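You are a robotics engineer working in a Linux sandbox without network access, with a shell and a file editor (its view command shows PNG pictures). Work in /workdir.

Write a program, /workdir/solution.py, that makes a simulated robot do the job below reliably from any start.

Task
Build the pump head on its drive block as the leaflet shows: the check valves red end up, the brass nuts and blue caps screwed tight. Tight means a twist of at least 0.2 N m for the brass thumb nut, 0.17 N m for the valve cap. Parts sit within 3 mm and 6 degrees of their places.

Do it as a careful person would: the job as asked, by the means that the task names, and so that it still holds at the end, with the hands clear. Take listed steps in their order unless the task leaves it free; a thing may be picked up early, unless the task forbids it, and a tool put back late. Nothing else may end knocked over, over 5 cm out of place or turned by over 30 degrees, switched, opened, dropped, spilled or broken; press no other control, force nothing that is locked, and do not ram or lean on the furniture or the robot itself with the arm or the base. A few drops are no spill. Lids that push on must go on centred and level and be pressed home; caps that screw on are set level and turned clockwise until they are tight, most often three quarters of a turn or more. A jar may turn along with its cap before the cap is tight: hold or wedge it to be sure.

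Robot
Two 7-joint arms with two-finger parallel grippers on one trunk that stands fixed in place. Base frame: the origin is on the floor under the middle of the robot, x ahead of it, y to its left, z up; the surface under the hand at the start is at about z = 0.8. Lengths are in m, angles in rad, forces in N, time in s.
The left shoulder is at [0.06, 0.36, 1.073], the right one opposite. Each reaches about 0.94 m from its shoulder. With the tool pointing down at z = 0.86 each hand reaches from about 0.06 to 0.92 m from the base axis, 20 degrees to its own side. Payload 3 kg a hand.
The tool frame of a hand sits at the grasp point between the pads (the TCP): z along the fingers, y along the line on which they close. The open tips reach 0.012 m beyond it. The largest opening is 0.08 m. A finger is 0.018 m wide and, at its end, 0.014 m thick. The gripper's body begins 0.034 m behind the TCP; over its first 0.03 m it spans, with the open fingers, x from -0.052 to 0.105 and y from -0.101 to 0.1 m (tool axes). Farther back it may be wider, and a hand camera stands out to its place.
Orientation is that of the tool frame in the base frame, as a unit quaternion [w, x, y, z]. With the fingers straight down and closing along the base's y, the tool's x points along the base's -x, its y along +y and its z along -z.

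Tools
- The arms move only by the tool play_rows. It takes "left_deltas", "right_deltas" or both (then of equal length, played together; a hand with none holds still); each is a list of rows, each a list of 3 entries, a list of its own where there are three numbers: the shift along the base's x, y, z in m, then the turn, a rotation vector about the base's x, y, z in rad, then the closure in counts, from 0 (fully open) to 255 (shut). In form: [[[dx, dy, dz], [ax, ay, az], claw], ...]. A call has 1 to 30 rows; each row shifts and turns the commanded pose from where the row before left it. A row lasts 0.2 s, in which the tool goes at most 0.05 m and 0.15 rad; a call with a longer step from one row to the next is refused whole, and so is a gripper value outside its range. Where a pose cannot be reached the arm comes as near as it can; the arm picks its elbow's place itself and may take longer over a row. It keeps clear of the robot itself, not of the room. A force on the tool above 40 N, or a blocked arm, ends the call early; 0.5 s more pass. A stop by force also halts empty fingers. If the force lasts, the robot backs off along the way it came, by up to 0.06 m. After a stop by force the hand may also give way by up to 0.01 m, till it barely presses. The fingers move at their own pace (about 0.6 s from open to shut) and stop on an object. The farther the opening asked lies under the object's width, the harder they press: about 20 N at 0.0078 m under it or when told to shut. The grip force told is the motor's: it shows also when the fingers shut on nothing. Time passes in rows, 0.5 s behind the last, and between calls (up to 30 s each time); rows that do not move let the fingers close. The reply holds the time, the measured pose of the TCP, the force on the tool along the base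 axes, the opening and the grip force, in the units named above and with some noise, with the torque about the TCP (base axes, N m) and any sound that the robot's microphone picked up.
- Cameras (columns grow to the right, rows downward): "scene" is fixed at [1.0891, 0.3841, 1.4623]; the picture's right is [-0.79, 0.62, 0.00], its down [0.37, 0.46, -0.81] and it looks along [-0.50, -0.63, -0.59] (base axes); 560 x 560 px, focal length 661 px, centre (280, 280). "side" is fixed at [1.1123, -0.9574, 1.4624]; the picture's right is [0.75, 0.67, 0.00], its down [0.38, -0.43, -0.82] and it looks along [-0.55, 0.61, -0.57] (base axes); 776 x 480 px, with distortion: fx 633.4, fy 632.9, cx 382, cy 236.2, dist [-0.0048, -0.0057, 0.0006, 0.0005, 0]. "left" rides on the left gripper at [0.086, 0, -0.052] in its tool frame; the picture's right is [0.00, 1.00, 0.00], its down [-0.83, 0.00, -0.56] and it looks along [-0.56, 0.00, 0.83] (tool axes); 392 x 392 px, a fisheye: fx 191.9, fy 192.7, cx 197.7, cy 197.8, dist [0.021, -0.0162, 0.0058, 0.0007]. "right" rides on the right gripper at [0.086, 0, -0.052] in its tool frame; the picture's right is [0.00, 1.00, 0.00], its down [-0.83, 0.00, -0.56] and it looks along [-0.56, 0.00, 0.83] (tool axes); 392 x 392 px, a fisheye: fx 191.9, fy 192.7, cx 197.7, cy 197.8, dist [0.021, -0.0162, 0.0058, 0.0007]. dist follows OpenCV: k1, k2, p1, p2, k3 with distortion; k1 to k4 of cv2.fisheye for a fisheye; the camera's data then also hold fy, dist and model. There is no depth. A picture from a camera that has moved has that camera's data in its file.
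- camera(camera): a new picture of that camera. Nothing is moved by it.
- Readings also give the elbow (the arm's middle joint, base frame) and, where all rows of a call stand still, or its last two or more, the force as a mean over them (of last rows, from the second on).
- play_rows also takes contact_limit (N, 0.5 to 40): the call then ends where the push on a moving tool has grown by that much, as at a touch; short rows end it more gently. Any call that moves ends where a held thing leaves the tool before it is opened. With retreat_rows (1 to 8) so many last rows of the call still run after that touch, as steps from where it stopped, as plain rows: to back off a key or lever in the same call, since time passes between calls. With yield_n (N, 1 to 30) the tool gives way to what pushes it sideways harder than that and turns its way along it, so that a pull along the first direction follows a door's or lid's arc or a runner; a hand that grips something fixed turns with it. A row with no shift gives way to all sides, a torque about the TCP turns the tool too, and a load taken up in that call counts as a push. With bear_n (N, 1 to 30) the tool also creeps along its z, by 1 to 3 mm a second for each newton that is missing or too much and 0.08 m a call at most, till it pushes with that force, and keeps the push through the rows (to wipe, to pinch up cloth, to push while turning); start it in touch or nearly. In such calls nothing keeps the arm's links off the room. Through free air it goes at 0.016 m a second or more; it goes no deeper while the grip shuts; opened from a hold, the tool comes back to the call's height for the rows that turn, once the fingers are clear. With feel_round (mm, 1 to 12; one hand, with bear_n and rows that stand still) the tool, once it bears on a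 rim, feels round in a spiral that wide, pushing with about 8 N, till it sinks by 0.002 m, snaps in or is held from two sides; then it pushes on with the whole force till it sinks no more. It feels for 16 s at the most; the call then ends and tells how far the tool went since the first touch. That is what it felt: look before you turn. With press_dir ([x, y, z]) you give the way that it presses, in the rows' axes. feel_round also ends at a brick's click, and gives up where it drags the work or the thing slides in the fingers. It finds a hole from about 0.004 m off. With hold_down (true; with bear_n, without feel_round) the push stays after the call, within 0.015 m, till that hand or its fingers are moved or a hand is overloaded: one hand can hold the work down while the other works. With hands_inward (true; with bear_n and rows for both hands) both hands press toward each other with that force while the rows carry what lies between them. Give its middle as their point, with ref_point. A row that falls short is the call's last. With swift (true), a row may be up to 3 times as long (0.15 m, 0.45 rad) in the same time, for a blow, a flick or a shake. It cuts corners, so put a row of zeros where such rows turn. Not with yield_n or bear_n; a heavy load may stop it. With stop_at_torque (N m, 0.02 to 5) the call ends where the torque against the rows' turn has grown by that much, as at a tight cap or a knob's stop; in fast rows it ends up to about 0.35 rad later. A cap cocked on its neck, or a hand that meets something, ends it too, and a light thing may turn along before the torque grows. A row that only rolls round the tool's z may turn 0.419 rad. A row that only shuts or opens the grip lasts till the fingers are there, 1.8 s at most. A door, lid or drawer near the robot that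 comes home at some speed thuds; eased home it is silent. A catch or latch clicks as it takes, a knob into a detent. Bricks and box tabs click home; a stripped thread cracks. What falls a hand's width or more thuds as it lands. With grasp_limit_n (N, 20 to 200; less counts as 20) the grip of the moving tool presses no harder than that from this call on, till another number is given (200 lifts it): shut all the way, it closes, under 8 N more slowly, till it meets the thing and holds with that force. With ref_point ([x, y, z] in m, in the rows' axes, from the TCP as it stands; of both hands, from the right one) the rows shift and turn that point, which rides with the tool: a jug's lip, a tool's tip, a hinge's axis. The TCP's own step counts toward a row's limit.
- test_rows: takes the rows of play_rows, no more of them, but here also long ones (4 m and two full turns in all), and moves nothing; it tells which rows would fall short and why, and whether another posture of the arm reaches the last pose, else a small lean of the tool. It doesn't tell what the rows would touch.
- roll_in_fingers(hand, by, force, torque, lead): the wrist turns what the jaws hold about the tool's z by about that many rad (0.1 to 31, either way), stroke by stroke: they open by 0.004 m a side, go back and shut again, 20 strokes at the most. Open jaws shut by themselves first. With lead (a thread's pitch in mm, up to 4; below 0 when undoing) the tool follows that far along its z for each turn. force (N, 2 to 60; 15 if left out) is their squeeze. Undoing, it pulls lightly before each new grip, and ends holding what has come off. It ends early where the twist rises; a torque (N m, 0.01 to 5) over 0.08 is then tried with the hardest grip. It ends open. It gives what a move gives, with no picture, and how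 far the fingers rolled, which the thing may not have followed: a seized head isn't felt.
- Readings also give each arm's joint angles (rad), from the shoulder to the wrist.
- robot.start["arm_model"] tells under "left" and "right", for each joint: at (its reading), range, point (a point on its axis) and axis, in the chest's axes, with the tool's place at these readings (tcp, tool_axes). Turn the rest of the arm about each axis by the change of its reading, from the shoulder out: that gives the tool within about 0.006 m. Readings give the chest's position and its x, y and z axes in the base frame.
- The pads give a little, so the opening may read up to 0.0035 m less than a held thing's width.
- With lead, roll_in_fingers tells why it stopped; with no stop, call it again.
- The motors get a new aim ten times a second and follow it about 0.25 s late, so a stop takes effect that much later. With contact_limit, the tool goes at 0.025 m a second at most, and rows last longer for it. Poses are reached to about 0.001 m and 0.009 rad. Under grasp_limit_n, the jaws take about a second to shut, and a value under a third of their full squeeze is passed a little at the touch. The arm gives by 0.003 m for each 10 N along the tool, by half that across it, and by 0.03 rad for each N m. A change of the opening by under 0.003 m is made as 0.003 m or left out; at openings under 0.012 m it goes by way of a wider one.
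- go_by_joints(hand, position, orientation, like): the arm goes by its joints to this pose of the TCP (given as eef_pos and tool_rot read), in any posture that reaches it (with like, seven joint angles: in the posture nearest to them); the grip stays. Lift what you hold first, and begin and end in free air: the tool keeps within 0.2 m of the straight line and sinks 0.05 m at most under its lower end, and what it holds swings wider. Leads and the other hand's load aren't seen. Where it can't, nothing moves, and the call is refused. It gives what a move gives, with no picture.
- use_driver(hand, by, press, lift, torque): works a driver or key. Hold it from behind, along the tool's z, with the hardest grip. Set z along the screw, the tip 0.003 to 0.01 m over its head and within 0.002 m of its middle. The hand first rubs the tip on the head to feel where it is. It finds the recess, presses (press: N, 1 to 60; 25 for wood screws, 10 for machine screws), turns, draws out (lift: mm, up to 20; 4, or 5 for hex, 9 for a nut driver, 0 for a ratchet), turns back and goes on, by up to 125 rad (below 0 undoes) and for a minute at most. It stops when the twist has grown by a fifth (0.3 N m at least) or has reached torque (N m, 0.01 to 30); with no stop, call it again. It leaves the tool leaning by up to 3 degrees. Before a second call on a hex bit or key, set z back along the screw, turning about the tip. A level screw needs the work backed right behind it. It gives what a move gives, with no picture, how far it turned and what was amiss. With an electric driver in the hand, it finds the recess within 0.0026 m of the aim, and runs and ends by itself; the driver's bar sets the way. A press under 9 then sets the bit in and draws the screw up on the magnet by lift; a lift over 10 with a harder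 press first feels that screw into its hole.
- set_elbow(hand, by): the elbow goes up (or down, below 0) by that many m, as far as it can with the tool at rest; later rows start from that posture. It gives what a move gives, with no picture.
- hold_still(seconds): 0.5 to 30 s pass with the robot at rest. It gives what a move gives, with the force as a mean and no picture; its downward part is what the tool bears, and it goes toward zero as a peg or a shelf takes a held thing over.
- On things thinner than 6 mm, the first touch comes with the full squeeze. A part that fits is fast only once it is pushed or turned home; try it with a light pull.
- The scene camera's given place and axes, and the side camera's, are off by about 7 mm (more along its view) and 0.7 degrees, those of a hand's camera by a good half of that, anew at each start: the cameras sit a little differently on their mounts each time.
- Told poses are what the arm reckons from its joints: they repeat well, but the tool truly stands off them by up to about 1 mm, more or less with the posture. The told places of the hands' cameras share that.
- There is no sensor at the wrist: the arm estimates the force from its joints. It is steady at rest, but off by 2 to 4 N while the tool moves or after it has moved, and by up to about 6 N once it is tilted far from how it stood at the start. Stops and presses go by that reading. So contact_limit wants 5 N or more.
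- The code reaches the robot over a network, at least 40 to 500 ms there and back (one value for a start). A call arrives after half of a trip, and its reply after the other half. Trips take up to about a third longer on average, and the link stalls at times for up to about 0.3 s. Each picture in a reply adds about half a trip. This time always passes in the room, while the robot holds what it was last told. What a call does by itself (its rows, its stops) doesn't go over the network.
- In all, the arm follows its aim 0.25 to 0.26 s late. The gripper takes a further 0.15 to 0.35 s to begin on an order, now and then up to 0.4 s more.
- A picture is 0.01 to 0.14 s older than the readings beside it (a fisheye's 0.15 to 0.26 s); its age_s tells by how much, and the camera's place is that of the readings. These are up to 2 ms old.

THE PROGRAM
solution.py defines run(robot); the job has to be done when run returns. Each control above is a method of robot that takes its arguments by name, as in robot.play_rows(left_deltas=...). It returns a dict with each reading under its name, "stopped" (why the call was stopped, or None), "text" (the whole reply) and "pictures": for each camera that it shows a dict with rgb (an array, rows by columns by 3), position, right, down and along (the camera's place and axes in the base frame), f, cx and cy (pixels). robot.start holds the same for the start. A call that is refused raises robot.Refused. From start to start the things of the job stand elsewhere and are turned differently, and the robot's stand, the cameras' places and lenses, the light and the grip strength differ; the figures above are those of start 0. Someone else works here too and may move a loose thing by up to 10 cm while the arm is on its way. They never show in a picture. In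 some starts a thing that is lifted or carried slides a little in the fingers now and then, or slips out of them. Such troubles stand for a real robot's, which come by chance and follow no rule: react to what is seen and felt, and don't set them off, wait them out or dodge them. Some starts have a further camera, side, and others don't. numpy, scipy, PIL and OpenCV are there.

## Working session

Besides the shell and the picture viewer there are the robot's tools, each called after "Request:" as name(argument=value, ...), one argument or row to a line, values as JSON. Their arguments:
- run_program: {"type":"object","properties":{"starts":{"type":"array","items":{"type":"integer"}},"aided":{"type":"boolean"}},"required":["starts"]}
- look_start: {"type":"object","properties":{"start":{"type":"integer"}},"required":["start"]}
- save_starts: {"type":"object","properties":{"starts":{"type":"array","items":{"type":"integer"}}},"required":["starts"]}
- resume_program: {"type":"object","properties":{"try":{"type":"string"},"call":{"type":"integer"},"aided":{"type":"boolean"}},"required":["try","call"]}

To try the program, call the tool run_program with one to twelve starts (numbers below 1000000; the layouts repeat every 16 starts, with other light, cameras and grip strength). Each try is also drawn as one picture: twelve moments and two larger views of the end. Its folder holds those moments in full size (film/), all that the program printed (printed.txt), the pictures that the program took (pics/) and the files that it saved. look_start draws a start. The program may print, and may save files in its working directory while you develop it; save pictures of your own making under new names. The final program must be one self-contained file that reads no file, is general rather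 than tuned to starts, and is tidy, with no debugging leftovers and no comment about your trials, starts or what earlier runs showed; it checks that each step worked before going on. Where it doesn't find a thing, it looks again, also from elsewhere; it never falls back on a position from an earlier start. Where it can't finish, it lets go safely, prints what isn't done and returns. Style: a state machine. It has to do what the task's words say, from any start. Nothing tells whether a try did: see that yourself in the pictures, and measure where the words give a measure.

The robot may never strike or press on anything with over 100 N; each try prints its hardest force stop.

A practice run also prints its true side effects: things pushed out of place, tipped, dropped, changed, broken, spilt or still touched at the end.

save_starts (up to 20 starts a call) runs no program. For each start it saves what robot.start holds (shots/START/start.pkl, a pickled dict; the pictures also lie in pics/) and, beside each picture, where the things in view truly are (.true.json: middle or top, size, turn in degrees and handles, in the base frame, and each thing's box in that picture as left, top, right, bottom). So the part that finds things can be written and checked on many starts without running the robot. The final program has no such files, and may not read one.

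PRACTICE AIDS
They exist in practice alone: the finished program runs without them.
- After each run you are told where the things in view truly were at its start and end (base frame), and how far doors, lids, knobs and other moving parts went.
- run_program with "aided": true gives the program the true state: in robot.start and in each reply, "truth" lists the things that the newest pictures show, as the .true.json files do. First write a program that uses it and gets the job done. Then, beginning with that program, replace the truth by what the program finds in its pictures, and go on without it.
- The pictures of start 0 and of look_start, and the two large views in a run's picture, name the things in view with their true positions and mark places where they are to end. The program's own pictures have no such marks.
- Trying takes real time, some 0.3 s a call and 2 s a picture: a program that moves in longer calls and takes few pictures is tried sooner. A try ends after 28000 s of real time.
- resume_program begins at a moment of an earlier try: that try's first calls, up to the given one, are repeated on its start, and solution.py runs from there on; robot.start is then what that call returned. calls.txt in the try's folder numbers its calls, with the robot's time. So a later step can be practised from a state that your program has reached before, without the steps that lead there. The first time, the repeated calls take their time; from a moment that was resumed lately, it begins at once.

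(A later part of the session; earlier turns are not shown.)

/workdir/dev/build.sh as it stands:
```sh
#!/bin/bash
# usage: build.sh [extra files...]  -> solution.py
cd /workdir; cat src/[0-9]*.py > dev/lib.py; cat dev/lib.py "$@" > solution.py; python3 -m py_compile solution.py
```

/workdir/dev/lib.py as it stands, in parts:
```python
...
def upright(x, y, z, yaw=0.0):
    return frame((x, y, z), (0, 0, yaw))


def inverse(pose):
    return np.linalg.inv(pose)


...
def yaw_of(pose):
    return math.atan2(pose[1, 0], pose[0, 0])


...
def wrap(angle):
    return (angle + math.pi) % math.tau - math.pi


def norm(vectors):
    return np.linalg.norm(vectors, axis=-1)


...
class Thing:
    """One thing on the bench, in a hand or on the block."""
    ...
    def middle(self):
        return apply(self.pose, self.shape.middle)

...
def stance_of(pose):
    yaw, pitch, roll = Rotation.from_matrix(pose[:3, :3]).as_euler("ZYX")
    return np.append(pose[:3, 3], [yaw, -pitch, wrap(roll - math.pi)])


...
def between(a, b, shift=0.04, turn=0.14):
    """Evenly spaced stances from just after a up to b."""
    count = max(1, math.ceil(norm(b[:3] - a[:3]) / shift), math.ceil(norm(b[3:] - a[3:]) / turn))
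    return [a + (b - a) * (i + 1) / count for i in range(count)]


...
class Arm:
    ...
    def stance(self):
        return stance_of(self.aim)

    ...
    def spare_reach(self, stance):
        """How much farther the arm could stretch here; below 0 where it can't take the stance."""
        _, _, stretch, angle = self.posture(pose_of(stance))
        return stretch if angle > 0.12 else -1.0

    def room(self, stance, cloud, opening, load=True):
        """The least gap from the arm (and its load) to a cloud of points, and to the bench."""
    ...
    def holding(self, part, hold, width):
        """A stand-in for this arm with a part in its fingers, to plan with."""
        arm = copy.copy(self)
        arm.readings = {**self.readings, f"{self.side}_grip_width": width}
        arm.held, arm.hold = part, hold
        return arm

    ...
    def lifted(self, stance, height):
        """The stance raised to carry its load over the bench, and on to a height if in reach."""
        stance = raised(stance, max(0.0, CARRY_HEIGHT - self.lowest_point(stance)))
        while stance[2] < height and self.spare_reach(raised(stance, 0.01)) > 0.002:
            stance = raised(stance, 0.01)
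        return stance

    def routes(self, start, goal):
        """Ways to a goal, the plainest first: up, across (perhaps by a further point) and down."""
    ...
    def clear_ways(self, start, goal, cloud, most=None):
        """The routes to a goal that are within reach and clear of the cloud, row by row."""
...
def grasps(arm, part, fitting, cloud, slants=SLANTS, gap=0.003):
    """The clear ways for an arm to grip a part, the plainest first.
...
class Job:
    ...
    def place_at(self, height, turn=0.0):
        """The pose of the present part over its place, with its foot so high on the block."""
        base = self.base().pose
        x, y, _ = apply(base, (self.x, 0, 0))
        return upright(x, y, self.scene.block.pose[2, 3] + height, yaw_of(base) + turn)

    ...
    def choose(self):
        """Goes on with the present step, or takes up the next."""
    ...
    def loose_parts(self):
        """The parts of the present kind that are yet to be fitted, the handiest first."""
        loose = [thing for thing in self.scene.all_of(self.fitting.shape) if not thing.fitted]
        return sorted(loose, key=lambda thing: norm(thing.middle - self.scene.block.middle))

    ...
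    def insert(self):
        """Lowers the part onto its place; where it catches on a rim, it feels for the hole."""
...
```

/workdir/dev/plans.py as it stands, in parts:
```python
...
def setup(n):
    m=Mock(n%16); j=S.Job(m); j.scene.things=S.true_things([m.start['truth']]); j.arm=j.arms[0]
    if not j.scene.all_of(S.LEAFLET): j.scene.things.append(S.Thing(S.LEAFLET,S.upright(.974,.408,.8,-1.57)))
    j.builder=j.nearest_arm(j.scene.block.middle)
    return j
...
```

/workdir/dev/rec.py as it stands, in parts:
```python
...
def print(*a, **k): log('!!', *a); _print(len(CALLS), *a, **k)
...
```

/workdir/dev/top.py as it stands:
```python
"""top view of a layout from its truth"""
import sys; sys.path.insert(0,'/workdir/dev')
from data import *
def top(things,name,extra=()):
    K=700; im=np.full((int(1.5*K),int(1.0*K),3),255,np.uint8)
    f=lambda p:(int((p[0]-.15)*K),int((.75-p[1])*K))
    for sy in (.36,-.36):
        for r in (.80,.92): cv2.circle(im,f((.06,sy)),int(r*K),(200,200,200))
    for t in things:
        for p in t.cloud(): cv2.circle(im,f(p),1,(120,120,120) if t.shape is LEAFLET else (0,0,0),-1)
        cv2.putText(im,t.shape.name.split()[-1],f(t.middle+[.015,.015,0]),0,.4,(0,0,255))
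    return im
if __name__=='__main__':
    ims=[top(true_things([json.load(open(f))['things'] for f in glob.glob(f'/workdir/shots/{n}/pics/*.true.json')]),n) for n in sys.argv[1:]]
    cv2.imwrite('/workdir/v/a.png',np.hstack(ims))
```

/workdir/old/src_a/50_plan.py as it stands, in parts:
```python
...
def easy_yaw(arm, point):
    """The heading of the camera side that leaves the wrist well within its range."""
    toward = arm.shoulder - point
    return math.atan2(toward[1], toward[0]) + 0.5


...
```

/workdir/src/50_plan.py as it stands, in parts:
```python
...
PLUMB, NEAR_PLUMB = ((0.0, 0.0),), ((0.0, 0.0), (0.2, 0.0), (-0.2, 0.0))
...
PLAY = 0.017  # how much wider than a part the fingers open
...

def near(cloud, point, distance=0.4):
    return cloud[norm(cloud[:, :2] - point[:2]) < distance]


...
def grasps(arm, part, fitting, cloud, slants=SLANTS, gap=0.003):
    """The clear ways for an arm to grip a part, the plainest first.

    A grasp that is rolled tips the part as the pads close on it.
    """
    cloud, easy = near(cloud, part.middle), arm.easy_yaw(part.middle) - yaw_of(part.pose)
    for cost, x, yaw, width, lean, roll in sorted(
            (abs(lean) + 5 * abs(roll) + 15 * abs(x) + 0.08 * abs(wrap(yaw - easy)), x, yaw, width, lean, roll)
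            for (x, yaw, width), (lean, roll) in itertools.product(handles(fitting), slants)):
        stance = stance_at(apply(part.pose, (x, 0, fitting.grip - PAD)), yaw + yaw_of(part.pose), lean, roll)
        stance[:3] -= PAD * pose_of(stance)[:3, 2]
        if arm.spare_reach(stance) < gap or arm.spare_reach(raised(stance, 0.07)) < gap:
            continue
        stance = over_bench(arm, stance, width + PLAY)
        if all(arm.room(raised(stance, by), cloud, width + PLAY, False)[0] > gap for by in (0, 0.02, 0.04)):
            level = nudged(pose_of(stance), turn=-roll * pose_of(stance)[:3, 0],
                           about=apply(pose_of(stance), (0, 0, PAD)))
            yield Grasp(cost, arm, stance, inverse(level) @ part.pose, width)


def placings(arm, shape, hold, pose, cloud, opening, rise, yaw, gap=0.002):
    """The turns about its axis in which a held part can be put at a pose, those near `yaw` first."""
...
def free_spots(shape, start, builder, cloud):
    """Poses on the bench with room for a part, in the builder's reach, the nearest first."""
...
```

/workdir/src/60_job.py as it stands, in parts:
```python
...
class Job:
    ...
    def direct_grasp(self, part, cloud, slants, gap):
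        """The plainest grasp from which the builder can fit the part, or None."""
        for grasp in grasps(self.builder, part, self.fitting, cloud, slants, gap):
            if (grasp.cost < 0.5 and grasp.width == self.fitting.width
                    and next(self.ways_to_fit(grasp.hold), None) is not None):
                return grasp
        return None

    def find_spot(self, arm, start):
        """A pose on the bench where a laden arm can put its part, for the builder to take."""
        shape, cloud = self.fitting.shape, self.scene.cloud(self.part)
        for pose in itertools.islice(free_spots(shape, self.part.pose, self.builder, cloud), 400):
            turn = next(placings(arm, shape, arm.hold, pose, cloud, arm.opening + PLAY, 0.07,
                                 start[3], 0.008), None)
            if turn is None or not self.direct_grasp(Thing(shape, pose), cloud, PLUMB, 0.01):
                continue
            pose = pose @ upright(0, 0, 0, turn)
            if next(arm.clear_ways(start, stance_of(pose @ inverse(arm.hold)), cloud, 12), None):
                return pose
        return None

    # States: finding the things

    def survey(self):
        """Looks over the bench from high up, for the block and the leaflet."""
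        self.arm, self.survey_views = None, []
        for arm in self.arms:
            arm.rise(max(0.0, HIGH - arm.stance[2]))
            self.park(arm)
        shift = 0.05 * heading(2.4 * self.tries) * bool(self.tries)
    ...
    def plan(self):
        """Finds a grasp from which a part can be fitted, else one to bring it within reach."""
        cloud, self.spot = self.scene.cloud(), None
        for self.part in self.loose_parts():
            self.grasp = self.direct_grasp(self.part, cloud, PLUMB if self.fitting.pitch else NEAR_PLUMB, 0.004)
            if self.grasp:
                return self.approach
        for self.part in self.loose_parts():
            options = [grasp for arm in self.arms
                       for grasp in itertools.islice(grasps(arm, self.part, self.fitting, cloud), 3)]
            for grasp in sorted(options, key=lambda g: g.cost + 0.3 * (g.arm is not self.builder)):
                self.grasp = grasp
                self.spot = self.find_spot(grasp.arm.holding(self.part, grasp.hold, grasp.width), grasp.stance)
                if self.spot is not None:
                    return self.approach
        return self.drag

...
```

View /workdir/v/a.png

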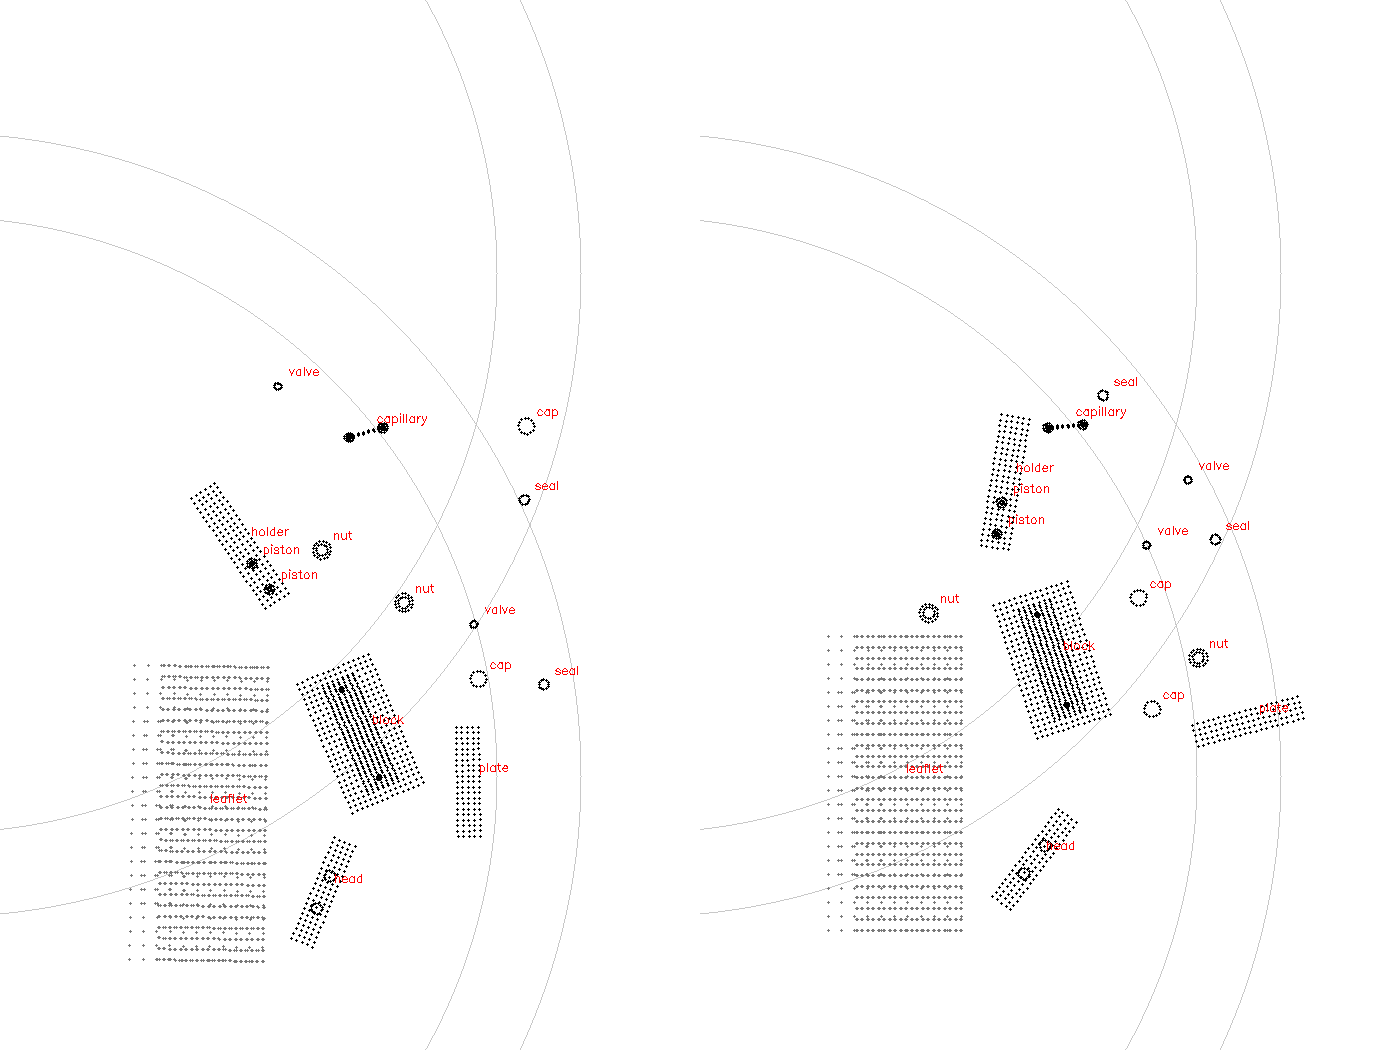

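```bash
cd /workdir && export OMP_NUM_THREADS=1; cat > /tmp/t.py <<'E'
import sys; sys.path.insert(0,'dev'); import plans; from plans import *
import itertools
np.set_printoptions(precision=3,suppress=True,linewidth=170)
for n,k in ((1,3),(3,2)):
  j=setup(n)
  for i in range(k):
    j.part=None; j.choose(); j.part=j.loose_parts()[0]; j.part.pose=j.place_at(j.fitting.seat); j.part.fitted=True; j.steps.pop(0)
  j.part=None; j.choose(); j.part=j.loose_parts()[0]; print(j.part.shape.name,j.part.middle)
  cloud=j.scene.cloud(j.part)
  for g in itertools.islice(S.grasps(j.builder,j.part,j.fitting,j.scene.cloud()),4):
    a=g.arm.holding(j.part,g.hold,g.width); print('grasp',g.stance,g.cost)
    for h in (0,.13,.2):
        f=a.lifted(g.stance,.8+h); print('   ',f,a.spare_reach(f),a.room(f,cloud,a.opening),a.room(f,cloud,a.opening,False))
E
timeout 300 python3 /tmp/t.py
```

```text
piston seal [ 0.927 -0.228  0.804]
grasp [ 0.924 -0.23   0.817  3.683 -0.48   0.   ] 0.5116349434722554
    [ 0.924 -0.23   0.877  3.683 -0.48   0.   ] 0.010992706269969177 (np.float64(-0.002902474644774916), np.float64(0.061799999999999966)) (np.float64(-0.002902474644774916), np.float64(0.061799999999999966))
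    [ 0.924 -0.23   0.937  3.683 -0.48   0.   ] 0.012585523005126387 (np.float64(0.019999999999999997), np.float64(0.12180000000000002)) (np.float64(0.02), np.float64(0.12180000000000002))
    [ 0.924 -0.23   1.007  3.683 -0.48   0.   ] 0.008080380309877788 (np.float64(0.019999999999999997), np.float64(0.19180000000000008)) (np.float64(0.02), np.float64(0.19180000000000008))
grasp [ 0.924 -0.229  0.817  3.421 -0.48   0.   ] 0.5325788944961871
    [ 0.924 -0.229  0.877  3.421 -0.48   0.   ] 0.01658299088316928 (np.float64(0.0065935867238737025), np.float64(0.06180000000000008)) (np.float64(0.0065935867238737025), np.float64(0.06180000000000008))
    [ 0.924 -0.229  0.937  3.421 -0.48   0.   ] 0.01852740218743265 (np.float64(0.019999999999999997), np.float64(0.12180000000000013)) (np.float64(0.02), np.float64(0.12180000000000013))
    [ 0.924 -0.229  1.007  3.421 -0.48   0.   ] 0.014326136580566473 (np.float64(0.019999999999999997), np.float64(0.19180000000000008)) (np.float64(0.02), np.float64(0.19180000000000008))
grasp [ 0.924 -0.23   0.821  3.683 -0.58   0.   ] 0.6116349434722553
    [ 0.924 -0.23   0.881  3.683 -0.58   0.   ] 0.02300534575883506 (np.float64(0.016301817921713042), np.float64(0.06180000000000008)) (np.float64(0.016301817921713042), np.float64(0.06180000000000008))
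    [ 0.924 -0.23   0.931  3.683 -0.58   0.   ] 0.02557776545560786 (np.float64(0.019999999999999997), np.float64(0.11180000000000012)) (np.float64(0.02), np.float64(0.11180000000000012))
    [ 0.924 -0.23   1.001  3.683 -0.58   0.   ] 0.023216954008754787 (np.float64(0.019999999999999997), np.float64(0.18180000000000018)) (np.float64(0.02), np.float64(0.18180000000000018))
grasp [ 0.923 -0.229  0.821  3.421 -0.58   0.   ] 0.6325788944961871
    [ 0.923 -0.229  0.881  3.421 -0.58   0.   ] 0.029301161742841808 (np.float64(0.019999999999999997), np.float64(0.06180000000000019)) (np.float64(0.02), np.float64(0.06180000000000019))
    [ 0.923 -0.229  0.931  3.421 -0.58   0.   ] 0.03227431238110501 (np.float64(0.019999999999999997), np.float64(0.11180000000000023)) (np.float64(0.02), np.float64(0.11180000000000023))
    [ 0.923 -0.229  1.001  3.421 -0.58   0.   ] 0.030344877932906078 (np.float64(0.019999999999999997), np.float64(0.18180000000000018)) (np.float64(0.02), np.float64(0.18180000000000018))
wash plate [ 0.933 -0.281  0.809]
grasp [ 0.93  -0.282  0.821  3.403 -0.48   0.   ] 0.529097878064282
    [ 0.93  -0.282  0.881  3.403 -0.48   0.   ] 0.016695814814879806 (np.float64(0.011839619778685286), np.float64(0.06631665697112188)) (np.float64(0.011839619778685286), np.float64(0.06631665697112188))
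    [ 0.93  -0.282  0.931  3.403 -0.48   0.   ] 0.018322817620877396 (np.float64(0.019999999999999997), np.float64(0.11631665697112192)) (np.float64(0.02), np.float64(0.11631665697112192))
    [ 0.93  -0.282  1.001  3.403 -0.48   0.   ] 0.014632818105534295 (np.float64(0.019999999999999997), np.float64(0.18631665697112199)) (np.float64(0.02), np.float64(0.18631665697112199))
grasp [ 0.929 -0.282  0.821  3.403 -0.58   0.   ] 0.629097878064282
    [ 0.929 -0.282  0.881  3.403 -0.58   0.   ] 0.029020633429915788 (np.float64(0.019999999999999997), np.float64(0.061799999999999966)) (np.float64(0.02), np.float64(0.061799999999999966))
    [ 0.929 -0.282  0.931  3.403 -0.58   0.   ] 0.03195669239318788 (np.float64(0.019999999999999997), np.float64(0.11180000000000001)) (np.float64(0.02), np.float64(0.11180000000000001))
    [ 0.929 -0.282  1.001  3.403 -0.58   0.   ] 0.029985069499451344 (np.float64(0.019999999999999997), np.float64(0.18179999999999996)) (np.float64(0.02), np.float64(0.18179999999999996))
grasp [ 0.922 -0.284  0.821  3.403 -0.48   0.   ] 0.649097878064282
    [ 0.922 -0.284  0.881  3.403 -0.48   0.   ] 0.02452438186147221 (np.float64(0.019999999999999997), np.float64(0.06631665697112188)) (np.float64(0.02), np.float64(0.06631665697112188))
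    [ 0.922 -0.284  0.931  3.403 -0.48   0.   ] 0.02617033601768981 (np.float64(0.019999999999999997), np.float64(0.11631665697112192)) (np.float64(0.02), np.float64(0.11631665697112192))
    [ 0.922 -0.284  1.001  3.403 -0.48   0.   ] 0.022438702477104444 (np.float64(0.019999999999999997), np.float64(0.18631665697112199)) (np.float64(0.02), np.float64(0.18631665697112199))
grasp [ 0.93  -0.282  0.821  0.262  0.48   0.   ] 0.6822295342229014
    [ 0.93  -0.282  0.881  0.262  0.48   0.   ] 0.016695814814879806 (np.float64(0.011839619778685286), np.float64(0.06631665697112199)) (np.float64(0.011839619778685286), np.float64(0.06631665697112199))
    [ 0.93  -0.282  0.931  0.262  0.48   0.   ] 0.018322817620877396 (np.float64(0.019999999999999997), np.float64(0.11631665697112203)) (np.float64(0.02), np.float64(0.11631665697112203))
    [ 0.93  -0.282  1.001  0.262  0.48   0.   ] 0.014632818105534295 (np.float64(0.019999999999999997), np.float64(0.18631665697112199)) (np.float64(0.02), np.float64(0.18631665697112199))
```

```bash
cd /workdir && python3 - <<'E'
p='/workdir/src/50_plan.py'; s=open(p).read()
s=s.replace('''            (abs(lean) + 5 * abs(roll) + 15 * abs(x) + 0.08 * abs(wrap(yaw - easy)), x, yaw, width, lean, roll)''','''            (max(lean, -1.5 * lean) + 5 * abs(roll) + 15 * abs(x) + 0.08 * abs(wrap(yaw - easy)),
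             x, yaw, width, lean, roll)''')
s=s.replace("for by in (0, 0.02, 0.04)):","for by in (0, 0.02, 0.04, 0.06)):")
open(p,'w').write(s)
p='/workdir/src/60_job.py'; s=open(p).read()
a=s.index('    def find_spot('); b=s.index('    # States: finding')
s=s[:a]+'''    def find_spot(self, arm, start):
        """A pose on the bench where a laden arm can put its part, for the builder to take."""
        shape, cloud = self.fitting.shape, self.scene.cloud(self.part)
        spots = itertools.islice(free_spots(shape, self.part.pose, self.builder, cloud), 400)
        poses = (pose @ upright(0, 0, 0, turn) for pose in spots for turn in itertools.islice(
            placings(arm, shape, arm.hold, pose, cloud, arm.opening + PLAY, 0.07, start[3], 0.008), 1))
        handy = (pose for pose in poses if self.direct_grasp(Thing(shape, pose), cloud, PLUMB, 0.01))
        for pose in itertools.islice(handy, 0, 40, 4):
            if next(arm.clear_ways(start, stance_of(pose @ inverse(arm.hold)), cloud, 12), None):
                return pose
        return None

'''+s[b:]
s=s.replace("itertools.islice(grasps(arm, self.part, self.fitting, cloud), 3)]","itertools.islice(grasps(arm, self.part, self.fitting, cloud), 6)]")
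open(p,'w').write(s)
E
dev/build.sh dev/rec.py; export OMP_NUM_THREADS=1; (timeout 500 python3 dev/plans.py 0 1 2 3 4 5 6 7 > /tmp/a.txt 2>&1 &); timeout 500 python3 dev/plans.py 8 9 10 11 12 13 14 15; sleep 20; cat /tmp/a.txt
```

```text
8 0s nut(0.84,-0.02,r0.85) r l0.35->(0.76,-0.04); valve(0.69,0.15,r0.67) direct l0.20; cap(0.78,0.07,r0.78) l l0.00->(0.72,0.02); capillary(0.67,0.23,r0.62) l l0.00->(0.66,0.12)
9 23s plate(0.59,-0.46,r0.54) r l0.00 ROLL-0.12->(0.76,-0.46); seal(0.85,0.14,r0.82) l l-0.20->(0.74,-0.02); nut(0.56,-0.21,r0.52) r l0.20->(0.58,-0.18); nut(0.92,-0.18,r0.88) 7s r l-0.58->(0.82,-0.28); valve(0.87,0.02,r0.88) 14s l l0.48->(0.76,-0.04)
10 1s cap(0.86,-0.25,r0.81) r l0.20->(0.82,-0.32); capillary(0.51,-0.17,r0.49) r l0.20->(0.52,-0.16)
11 7s seal(0.68,0.20,r0.64) l l0.00->(0.52,0.24); head(0.83,-0.11,r0.81) direct l0.20; capillary(0.88,-0.04,r0.88) 7s r l0.58->(0.76,-0.04)
12 8s plate(0.88,-0.43,r0.83) direct l-0.20; seal(0.76,0.06,r0.76) direct l-0.20; cap(0.87,-0.13,r0.84) 7s r l0.35->(0.80,-0.16); cap(0.93,-0.30,r0.88) r l0.48->(0.82,-0.30); capillary(0.55,0.06,r0.57) r l0.00->(0.52,0.06)
13 1s seal(0.74,0.27,r0.69) l l0.00->(0.68,0.08); cap(0.86,0.17,r0.83) l l-0.20->(0.70,0.06); capillary(0.68,0.26,r0.63) l l0.00->(0.66,0.12)
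14 3s valve(0.86,-0.12,r0.84) direct l-0.20; valve(0.72,0.14,r0.70) direct l-0.20; cap(0.82,-0.08,r0.81) 3s r l-0.20->(0.78,-0.10)
15 37s seal(0.49,-0.22,r0.45) direct l-0.20; seal(0.80,0.08,r0.79) l l0.00->(0.72,0.02); nut(0.90,-0.53,r0.86) r l0.35->(0.80,-0.52); valve(0.74,0.10,r0.72) direct l-0.20; **cap(0.92,-0.06,r0.91) 23s drag(nospot); **cap(0.88,-0.18,r0.84) 13s drag(nospot)
0 0s head(0.60,-0.44,r0.55) direct l-0.20
1 16s seal(0.93,-0.23,r0.88) 15s r l0.58->(0.82,-0.30); seal(0.90,0.04,r0.90) l l0.70->(0.74,0.00); cap(0.90,0.14,r0.87) l l0.48->(0.74,0.00)
2 0s **plate(0.94,-0.44,r0.89) drag
3 45s plate(0.93,-0.28,r0.88) 4s r l0.58->(0.80,-0.34); seal(0.73,0.18,r0.69) 16s l l0.00->(0.70,0.06); **seal(0.89,-0.02,r0.89) 16s drag(nospot); nut(0.48,-0.13,r0.48) 8s r l0.70->(0.48,-0.04); nut(0.86,-0.19,r0.82) r l-0.20->(0.80,-0.18); valve(0.85,0.06,r0.84) l l-0.20->(0.74,0.00); capillary(0.67,0.14,r0.65) r l0.00->(0.68,0.08)
4 1s seal(0.74,0.09,r0.74) direct l0.20; cap(0.45,-0.23,r0.41) r l0.20->(0.44,-0.18)
5 1s seal(0.77,0.21,r0.72) l l0.00->(0.56,0.22); valve(0.73,0.12,r0.71) direct l-0.20; cap(0.82,-0.07,r0.82) r l-0.20->(0.78,-0.10); capillary(0.85,0.06,r0.85) l l0.35->(0.56,0.06)
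6 2s piston(0.78,-0.05,r0.78) direct l-0.20; piston(0.78,-0.10,r0.77) r l0.00->(0.64,-0.14); seal(0.86,-0.19,r0.82) r l-0.20->(0.62,-0.16); valve(0.63,-0.27,r0.58) r l0.00->(0.58,-0.20); cap(0.82,0.05,r0.82) l l0.20->(0.60,0.02)
7 0s valve(0.91,-0.09,r0.89) r l0.58->(0.76,-0.10)
```

```bash
cd /workdir && export OMP_NUM_THREADS=1; cat > /tmp/t.py <<'E'
import sys; sys.path.insert(0,'dev'); import plans; from plans import *
import itertools,collections
np.set_printoptions(precision=3,suppress=True,linewidth=170)
for n,k,near in ((15,10,(.92,-.06)),(15,10,(.88,-.18)),(3,3,(.89,-.02))):
  j=setup(n)
  for i in range(k):
    j.part=None; j.choose(); j.part=j.loose_parts()[0]; j.part.pose=j.place_at(j.fitting.seat); j.part.fitted=True; j.steps.pop(0)
  j.part=None; j.choose(); j.part=min(j.loose_parts(),key=lambda t:S.norm(t.middle[:2]-near)); print(j.part.shape.name,j.part.middle)
  cloud=j.scene.cloud(j.part); shape=j.part.shape
  for arm in j.arms:
   for g in itertools.islice(S.grasps(arm,j.part,j.fitting,j.scene.cloud()),3):
    a=g.arm.holding(j.part,g.hold,g.width); c=collections.Counter(); ok=[]
    for pose in itertools.islice(S.free_spots(shape,j.part.pose,j.builder,cloud),400):
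        t=next(S.placings(a,shape,a.hold,pose,cloud,a.opening+S.PLAY,.07,g.stance[3],.008),None)
        if t is None: c['place']+=1; continue
        pose=pose@S.upright(0,0,0,t)
        if not j.direct_grasp(S.Thing(shape,pose),cloud,S.PLUMB,.01): c['handy']+=1; continue
        end=S.stance_of(pose@S.inverse(a.hold))
        if not next(a.clear_ways(g.stance,end,cloud,12),None): c['route']+=1
        else: ok.append(pose[:2,3])
        if c['route']+len(ok)>6: break
    print(arm.side,'grasp',g.stance,c,ok[:3],flush=True)
E
timeout 500 python3 /tmp/t.py; python3 dev/top.py 15 9
```

```text
valve cap [ 0.918 -0.064  0.813]
right grasp [ 0.913 -0.065  0.822  0.227  0.8    0.   ] Counter({'route': 7}) []
right grasp [ 0.913 -0.064  0.822  0.227  0.8   -0.12 ] Counter({'route': 7}) []
right grasp [ 0.913 -0.066  0.822  0.227  0.8    0.12 ] Counter({'route': 7}) []
valve cap [ 0.88  -0.179  0.813]
right grasp [ 0.879 -0.18   0.824  3.7   -0.2    0.   ] Counter({'route': 7}) []
right grasp [ 0.879 -0.179  0.824  3.438 -0.2    0.   ] Counter({'route': 7}) []
right grasp [ 0.879 -0.179  0.824  0.035  0.2    0.   ] Counter({'route': 7}) []
piston seal [ 0.886 -0.021  0.804]
right grasp [ 0.882 -0.022  0.817  0.262  0.58   0.   ] Counter({'route': 7}) []
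right grasp [ 0.883 -0.023  0.817  0.524  0.58   0.   ] Counter({'route': 7}) []
right grasp [ 0.881 -0.021  0.817  0.     0.7    0.   ] Counter({'route': 7}) []
```

View /workdir/v/a.png

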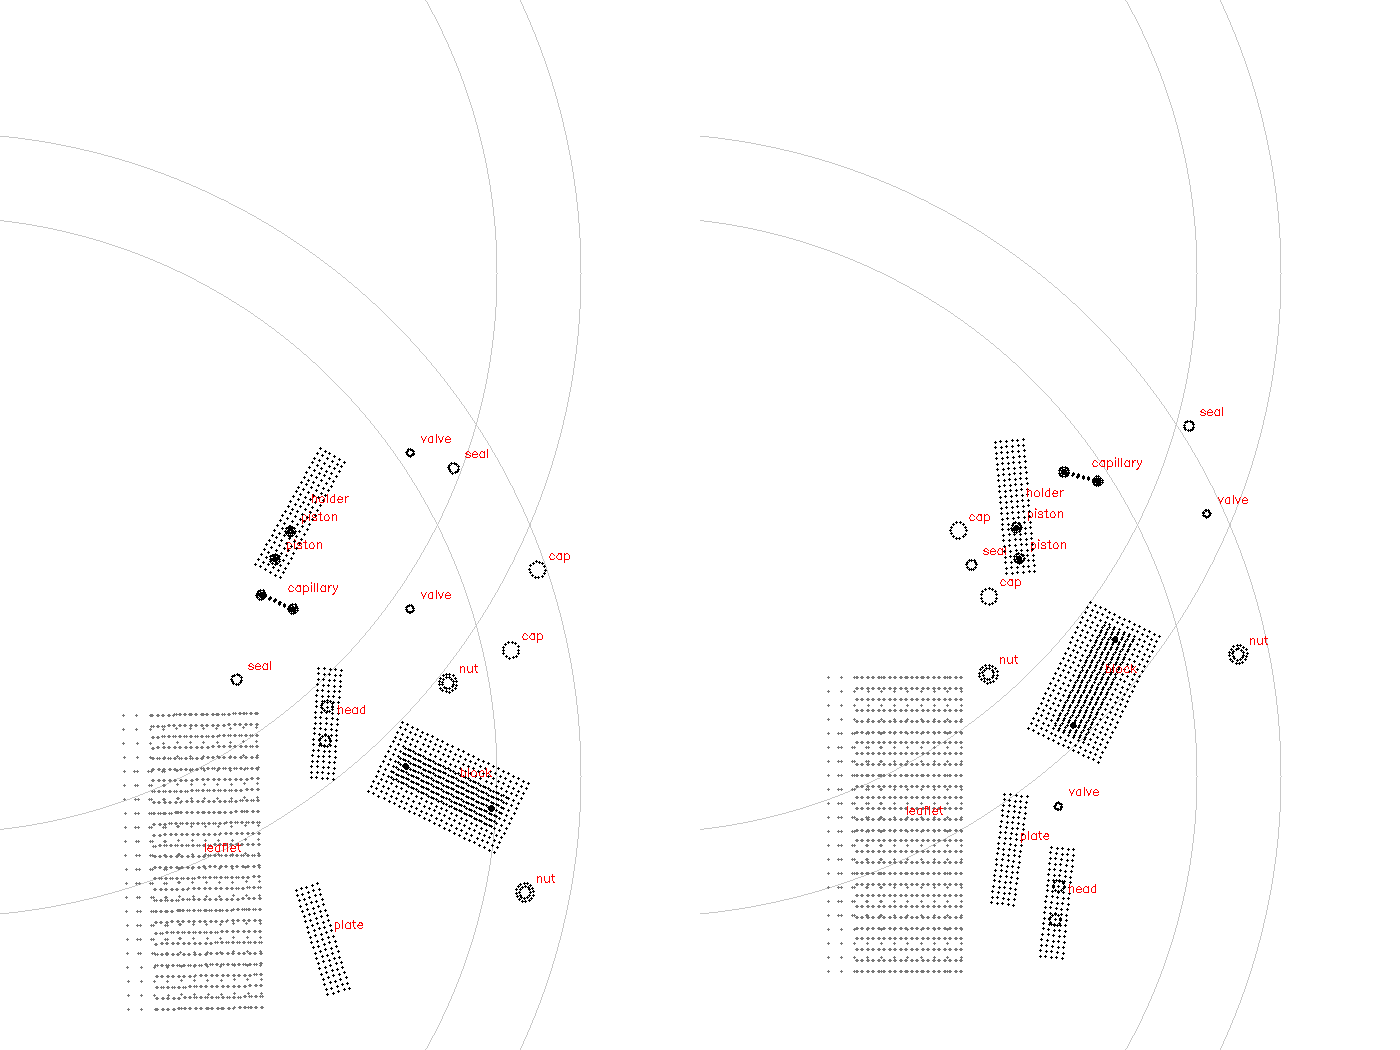

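```bash
cd /workdir && export OMP_NUM_THREADS=1; cat > /tmp/t.py <<'E'
import sys; sys.path.insert(0,'dev'); import plans; from plans import *
import itertools,collections
np.set_printoptions(precision=3,suppress=True,linewidth=170)
for n,k,near in ((15,10,(.88,-.18)),(3,3,(.89,-.02))):
  j=setup(n)
  for i in range(k):
    j.part=None; j.choose(); j.part=j.loose_parts()[0]; j.part.pose=j.place_at(j.fitting.seat); j.part.fitted=True; j.steps.pop(0)
  j.part=None; j.choose(); j.part=min(j.loose_parts(),key=lambda t:S.norm(t.middle[:2]-near)); print(j.part.shape.name,j.part.middle)
  cloud=j.scene.cloud(j.part); shape=j.part.shape
  for g in itertools.islice(S.grasps(j.builder,j.part,j.fitting,j.scene.cloud()),1):
    a=g.arm.holding(j.part,g.hold,g.width)
    pose=next(S.free_spots(shape,j.part.pose,j.builder,cloud))
    t=next(S.placings(a,shape,a.hold,pose,cloud,a.opening+S.PLAY,.07,g.stance[3],.008),None)
    pose=pose@S.upright(0,0,0,t); end=S.stance_of(pose@S.inverse(a.hold)); print(g.stance,end)
    for first,last,e in itertools.islice(a.routes(g.stance,end),0,6,2):
        print('  ',first,last)
        print('     ',[(round(a.spare_reach(s),3),np.round(a.room(s,cloud,a.opening),3).tolist()) for s in [first]+S.between(first,last,.02,.1)])
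E
timeout 500 python3 /tmp/t.py
```

```text
valve cap [ 0.88  -0.179  0.813]
[ 0.879 -0.18   0.824  3.7   -0.2    0.   ] [ 0.799 -0.181  0.824 -2.583 -0.2   -0.   ]
   [ 0.879 -0.18   0.884  3.7   -0.2    0.   ] [ 0.799 -0.181  0.884  3.7   -0.2   -0.   ]
      [(0.006, [0.005, 0.07]), (0.022, [0.02, 0.07]), (0.038, [0.02, 0.07]), (0.053, [0.02, 0.07]), (0.069, [0.02, 0.07]), (0.085, [0.02, 0.07])]
   [ 0.879 -0.18   0.904  3.7   -0.2    0.   ] [ 0.799 -0.181  0.904  3.7   -0.2   -0.   ]
      [(0.006, [0.013, 0.09]), (0.022, [0.02, 0.09]), (0.037, [0.02, 0.09]), (0.053, [0.02, 0.09]), (0.069, [0.02, 0.09]), (0.084, [0.02, 0.09])]
   [ 0.879 -0.18   0.934  3.7   -0.2    0.   ] [ 0.799 -0.181  0.934  3.7   -0.2   -0.   ]
      [(0.005, [0.02, 0.12]), (0.02, [0.02, 0.12]), (0.036, [0.02, 0.12]), (0.052, [0.02, 0.12]), (0.067, [0.02, 0.12]), (0.083, [0.02, 0.12])]
piston seal [ 0.886 -0.021  0.804]
[ 0.882 -0.022  0.817  0.262  0.58   0.   ] [ 0.717  0.002  0.817 -0.524  0.58   0.   ]
   [ 0.882 -0.022  0.877  0.262  0.58   0.   ] [ 0.717  0.002  0.877 -0.524  0.58   0.   ]
      [(0.013, [-0.014, 0.062]), (0.027, [0.006, 0.062]), (0.041, [0.017, 0.062]), (0.053, [0.02, 0.062]), (0.064, [0.02, 0.062]), (0.074, [0.02, 0.062]), (0.083, [0.02, 0.062]), (0.091, [0.02, 0.062]), (0.098, [0.02, 0.062]), (0.103, [0.02, 0.062])]
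   [ 0.882 -0.022  0.907  0.262  0.58   0.   ] [ 0.717  0.002  0.907 -0.524  0.58   0.   ]
      [(0.015, [0.004, 0.092]), (0.03, [0.02, 0.092]), (0.043, [0.02, 0.092]), (0.055, [0.02, 0.092]), (0.066, [0.02, 0.092]), (0.076, [0.02, 0.092]), (0.085, [0.02, 0.092]), (0.092, [0.02, 0.092]), (0.099, [0.02, 0.092]), (0.105, [0.02, 0.092])]
   [ 0.882 -0.022  0.937  0.262  0.58   0.   ] [ 0.717  0.002  0.937 -0.524  0.58   0.   ]
      [(0.016, [0.02, 0.122]), (0.031, [0.02, 0.122]), (0.044, [0.02, 0.122]), (0.056, [0.02, 0.122]), (0.067, [0.02, 0.122]), (0.077, [0.02, 0.122]), (0.085, [0.02, 0.122]), (0.093, [0.02, 0.122]), (0.099, [0.02, 0.122]), (0.105, [0.02, 0.122])]
```

```bash
cd /workdir && python3 - <<'E'
p='/workdir/src/50_plan.py'; s=open(p).read()
s=s.replace("    cloud, easy = near(cloud, part.middle), arm.easy_yaw(part.middle) - yaw_of(part.pose)","    easy = arm.easy_yaw(part.middle) - yaw_of(part.pose)")
s=s.replace("def near(cloud, point, distance=0.4):","def near(cloud, point, distance):")
open(p,'w').write(s)
E
dev/build.sh dev/rec.py; export OMP_NUM_THREADS=1; (timeout 500 python3 dev/plans.py 0 1 2 3 4 5 6 7 > /tmp/a.txt 2>&1 &); timeout 500 python3 dev/plans.py 8 9 10 11 12 13 14 15; sleep 5; cat /tmp/a.txt
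```

```text
8 1s nut(0.84,-0.02,r0.85) r l0.35->(0.76,-0.04); valve(0.69,0.15,r0.67) direct l0.20; cap(0.78,0.07,r0.78) l l0.00->(0.72,0.02); capillary(0.67,0.23,r0.62) l l0.00->(0.66,0.12)
9 2s plate(0.59,-0.46,r0.54) r l0.00 ROLL-0.12->(0.76,-0.46); seal(0.85,0.14,r0.82) l l-0.20->(0.74,-0.02); nut(0.56,-0.21,r0.52) r l0.20->(0.58,-0.18); **nut(0.92,-0.18,r0.88) drag; valve(0.87,0.02,r0.88) l l0.48->(0.76,-0.04)
10 1s cap(0.86,-0.25,r0.81) r l0.20->(0.82,-0.32); capillary(0.51,-0.17,r0.49) r l0.20->(0.52,-0.16)
11 1s seal(0.79,-0.04,r0.80) direct l-0.20; seal(0.68,0.20,r0.64) l l0.00->(0.52,0.24); head(0.83,-0.11,r0.81) direct l0.20; capillary(0.88,-0.04,r0.88) l l0.48->(0.78,-0.10)
12 2s plate(0.88,-0.43,r0.83) direct l-0.20; seal(0.76,0.06,r0.76) direct l-0.20; cap(0.87,-0.13,r0.84) r l0.35->(0.80,-0.16); **cap(0.93,-0.30,r0.88) drag; capillary(0.55,0.06,r0.57) r l0.00->(0.52,0.06)
13 2s seal(0.74,0.27,r0.69) l l0.00->(0.68,0.08); cap(0.86,0.17,r0.83) l l-0.20->(0.70,0.06); capillary(0.68,0.26,r0.63) l l0.00->(0.66,0.12)
14 1s valve(0.72,0.14,r0.70) direct l0.20; valve(0.86,-0.12,r0.84) r l0.35->(0.80,-0.16); cap(0.82,-0.08,r0.81) r l-0.20->(0.78,-0.10)
15 2s seal(0.49,-0.22,r0.45) direct l-0.20; seal(0.80,0.08,r0.79) l l0.00->(0.72,0.02); nut(0.90,-0.53,r0.86) r l0.80->(0.80,-0.52); valve(0.74,0.10,r0.72) direct l-0.20; cap(0.88,-0.18,r0.84) r l0.35->(0.80,-0.18); **cap(0.92,-0.06,r0.91) drag
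0 0s head(0.60,-0.44,r0.55) direct l-0.20
1 2s seal(0.90,0.04,r0.90) l l0.70->(0.74,0.00); **seal(0.93,-0.23,r0.88) drag; valve(0.83,-0.14,r0.80) direct l0.20; cap(0.90,0.14,r0.87) l l0.48->(0.74,0.00)
2 0s **plate(0.94,-0.44,r0.89) drag
3 11s plate(0.93,-0.28,r0.88) r l0.48->(0.82,-0.36); seal(0.73,0.18,r0.69) l l0.00->(0.70,0.06); **seal(0.89,-0.02,r0.89) drag; nut(0.48,-0.13,r0.48) 8s r l0.70->(0.48,-0.04); nut(0.86,-0.19,r0.82) r l-0.20->(0.80,-0.18); valve(0.79,-0.03,r0.80) direct l0.20; valve(0.85,0.06,r0.84) l l-0.20->(0.74,0.00); capillary(0.67,0.14,r0.65) r l0.00->(0.68,0.08)
4 1s seal(0.74,0.09,r0.74) direct l0.20; cap(0.45,-0.23,r0.41) r l0.20->(0.44,-0.18)
```

```bash
cd /workdir; ls; ls src dev runs; wc -l src/*; cat dev/build.sh
```

```text
__pycache__
dev
old
pics
runs
shots
solution.py
src
start0
v
dev:
aided.py
base.py
blind.py
build.sh
calls.py
corr0.pkl
d1.py
d2.py
d3.py
data.py
e_cap.py
e_hand.py
e_high.py
e_mech.py
e_noise.py
e_nut.py
e_sem.py
f1.py
f2.py
lib.py
m0.py
mock.py
plans.py
rec.py
show.py
tail.py
top.py

runs:
002_start4
003_start0
004_start0
005_start0
006_start0
006_start1
006_start6
006_start7
007_start0
007_start6
008_start0
008_start1
008_start2
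008_start3
008_start5
008_start7
008_start9
009_start0
010_start0
011_start4
012_start4
013_start0
014_start0
015_start0
016_start0
017_start0
018_start0
019_start0
020_start0
021_start0

src:
00_head.py
10_shapes.py
20_view.py
30_find.py
35_scene.py
40_arm.py
50_plan.py
60_job.py
   87 src/00_head.py
  209 src/10_shapes.py
  244 src/20_view.py
  180 src/30_find.py
  129 src/35_scene.py
  363 src/40_arm.py
  143 src/50_plan.py
  536 src/60_job.py
 1891 total
#!/bin/bash
# usage: build.sh [extra files...]  -> solution.py
cd /workdir; cat src/[0-9]*.py > dev/lib.py; cat dev/lib.py "$@" > solution.py; python3 -m py_compile solution.py
```

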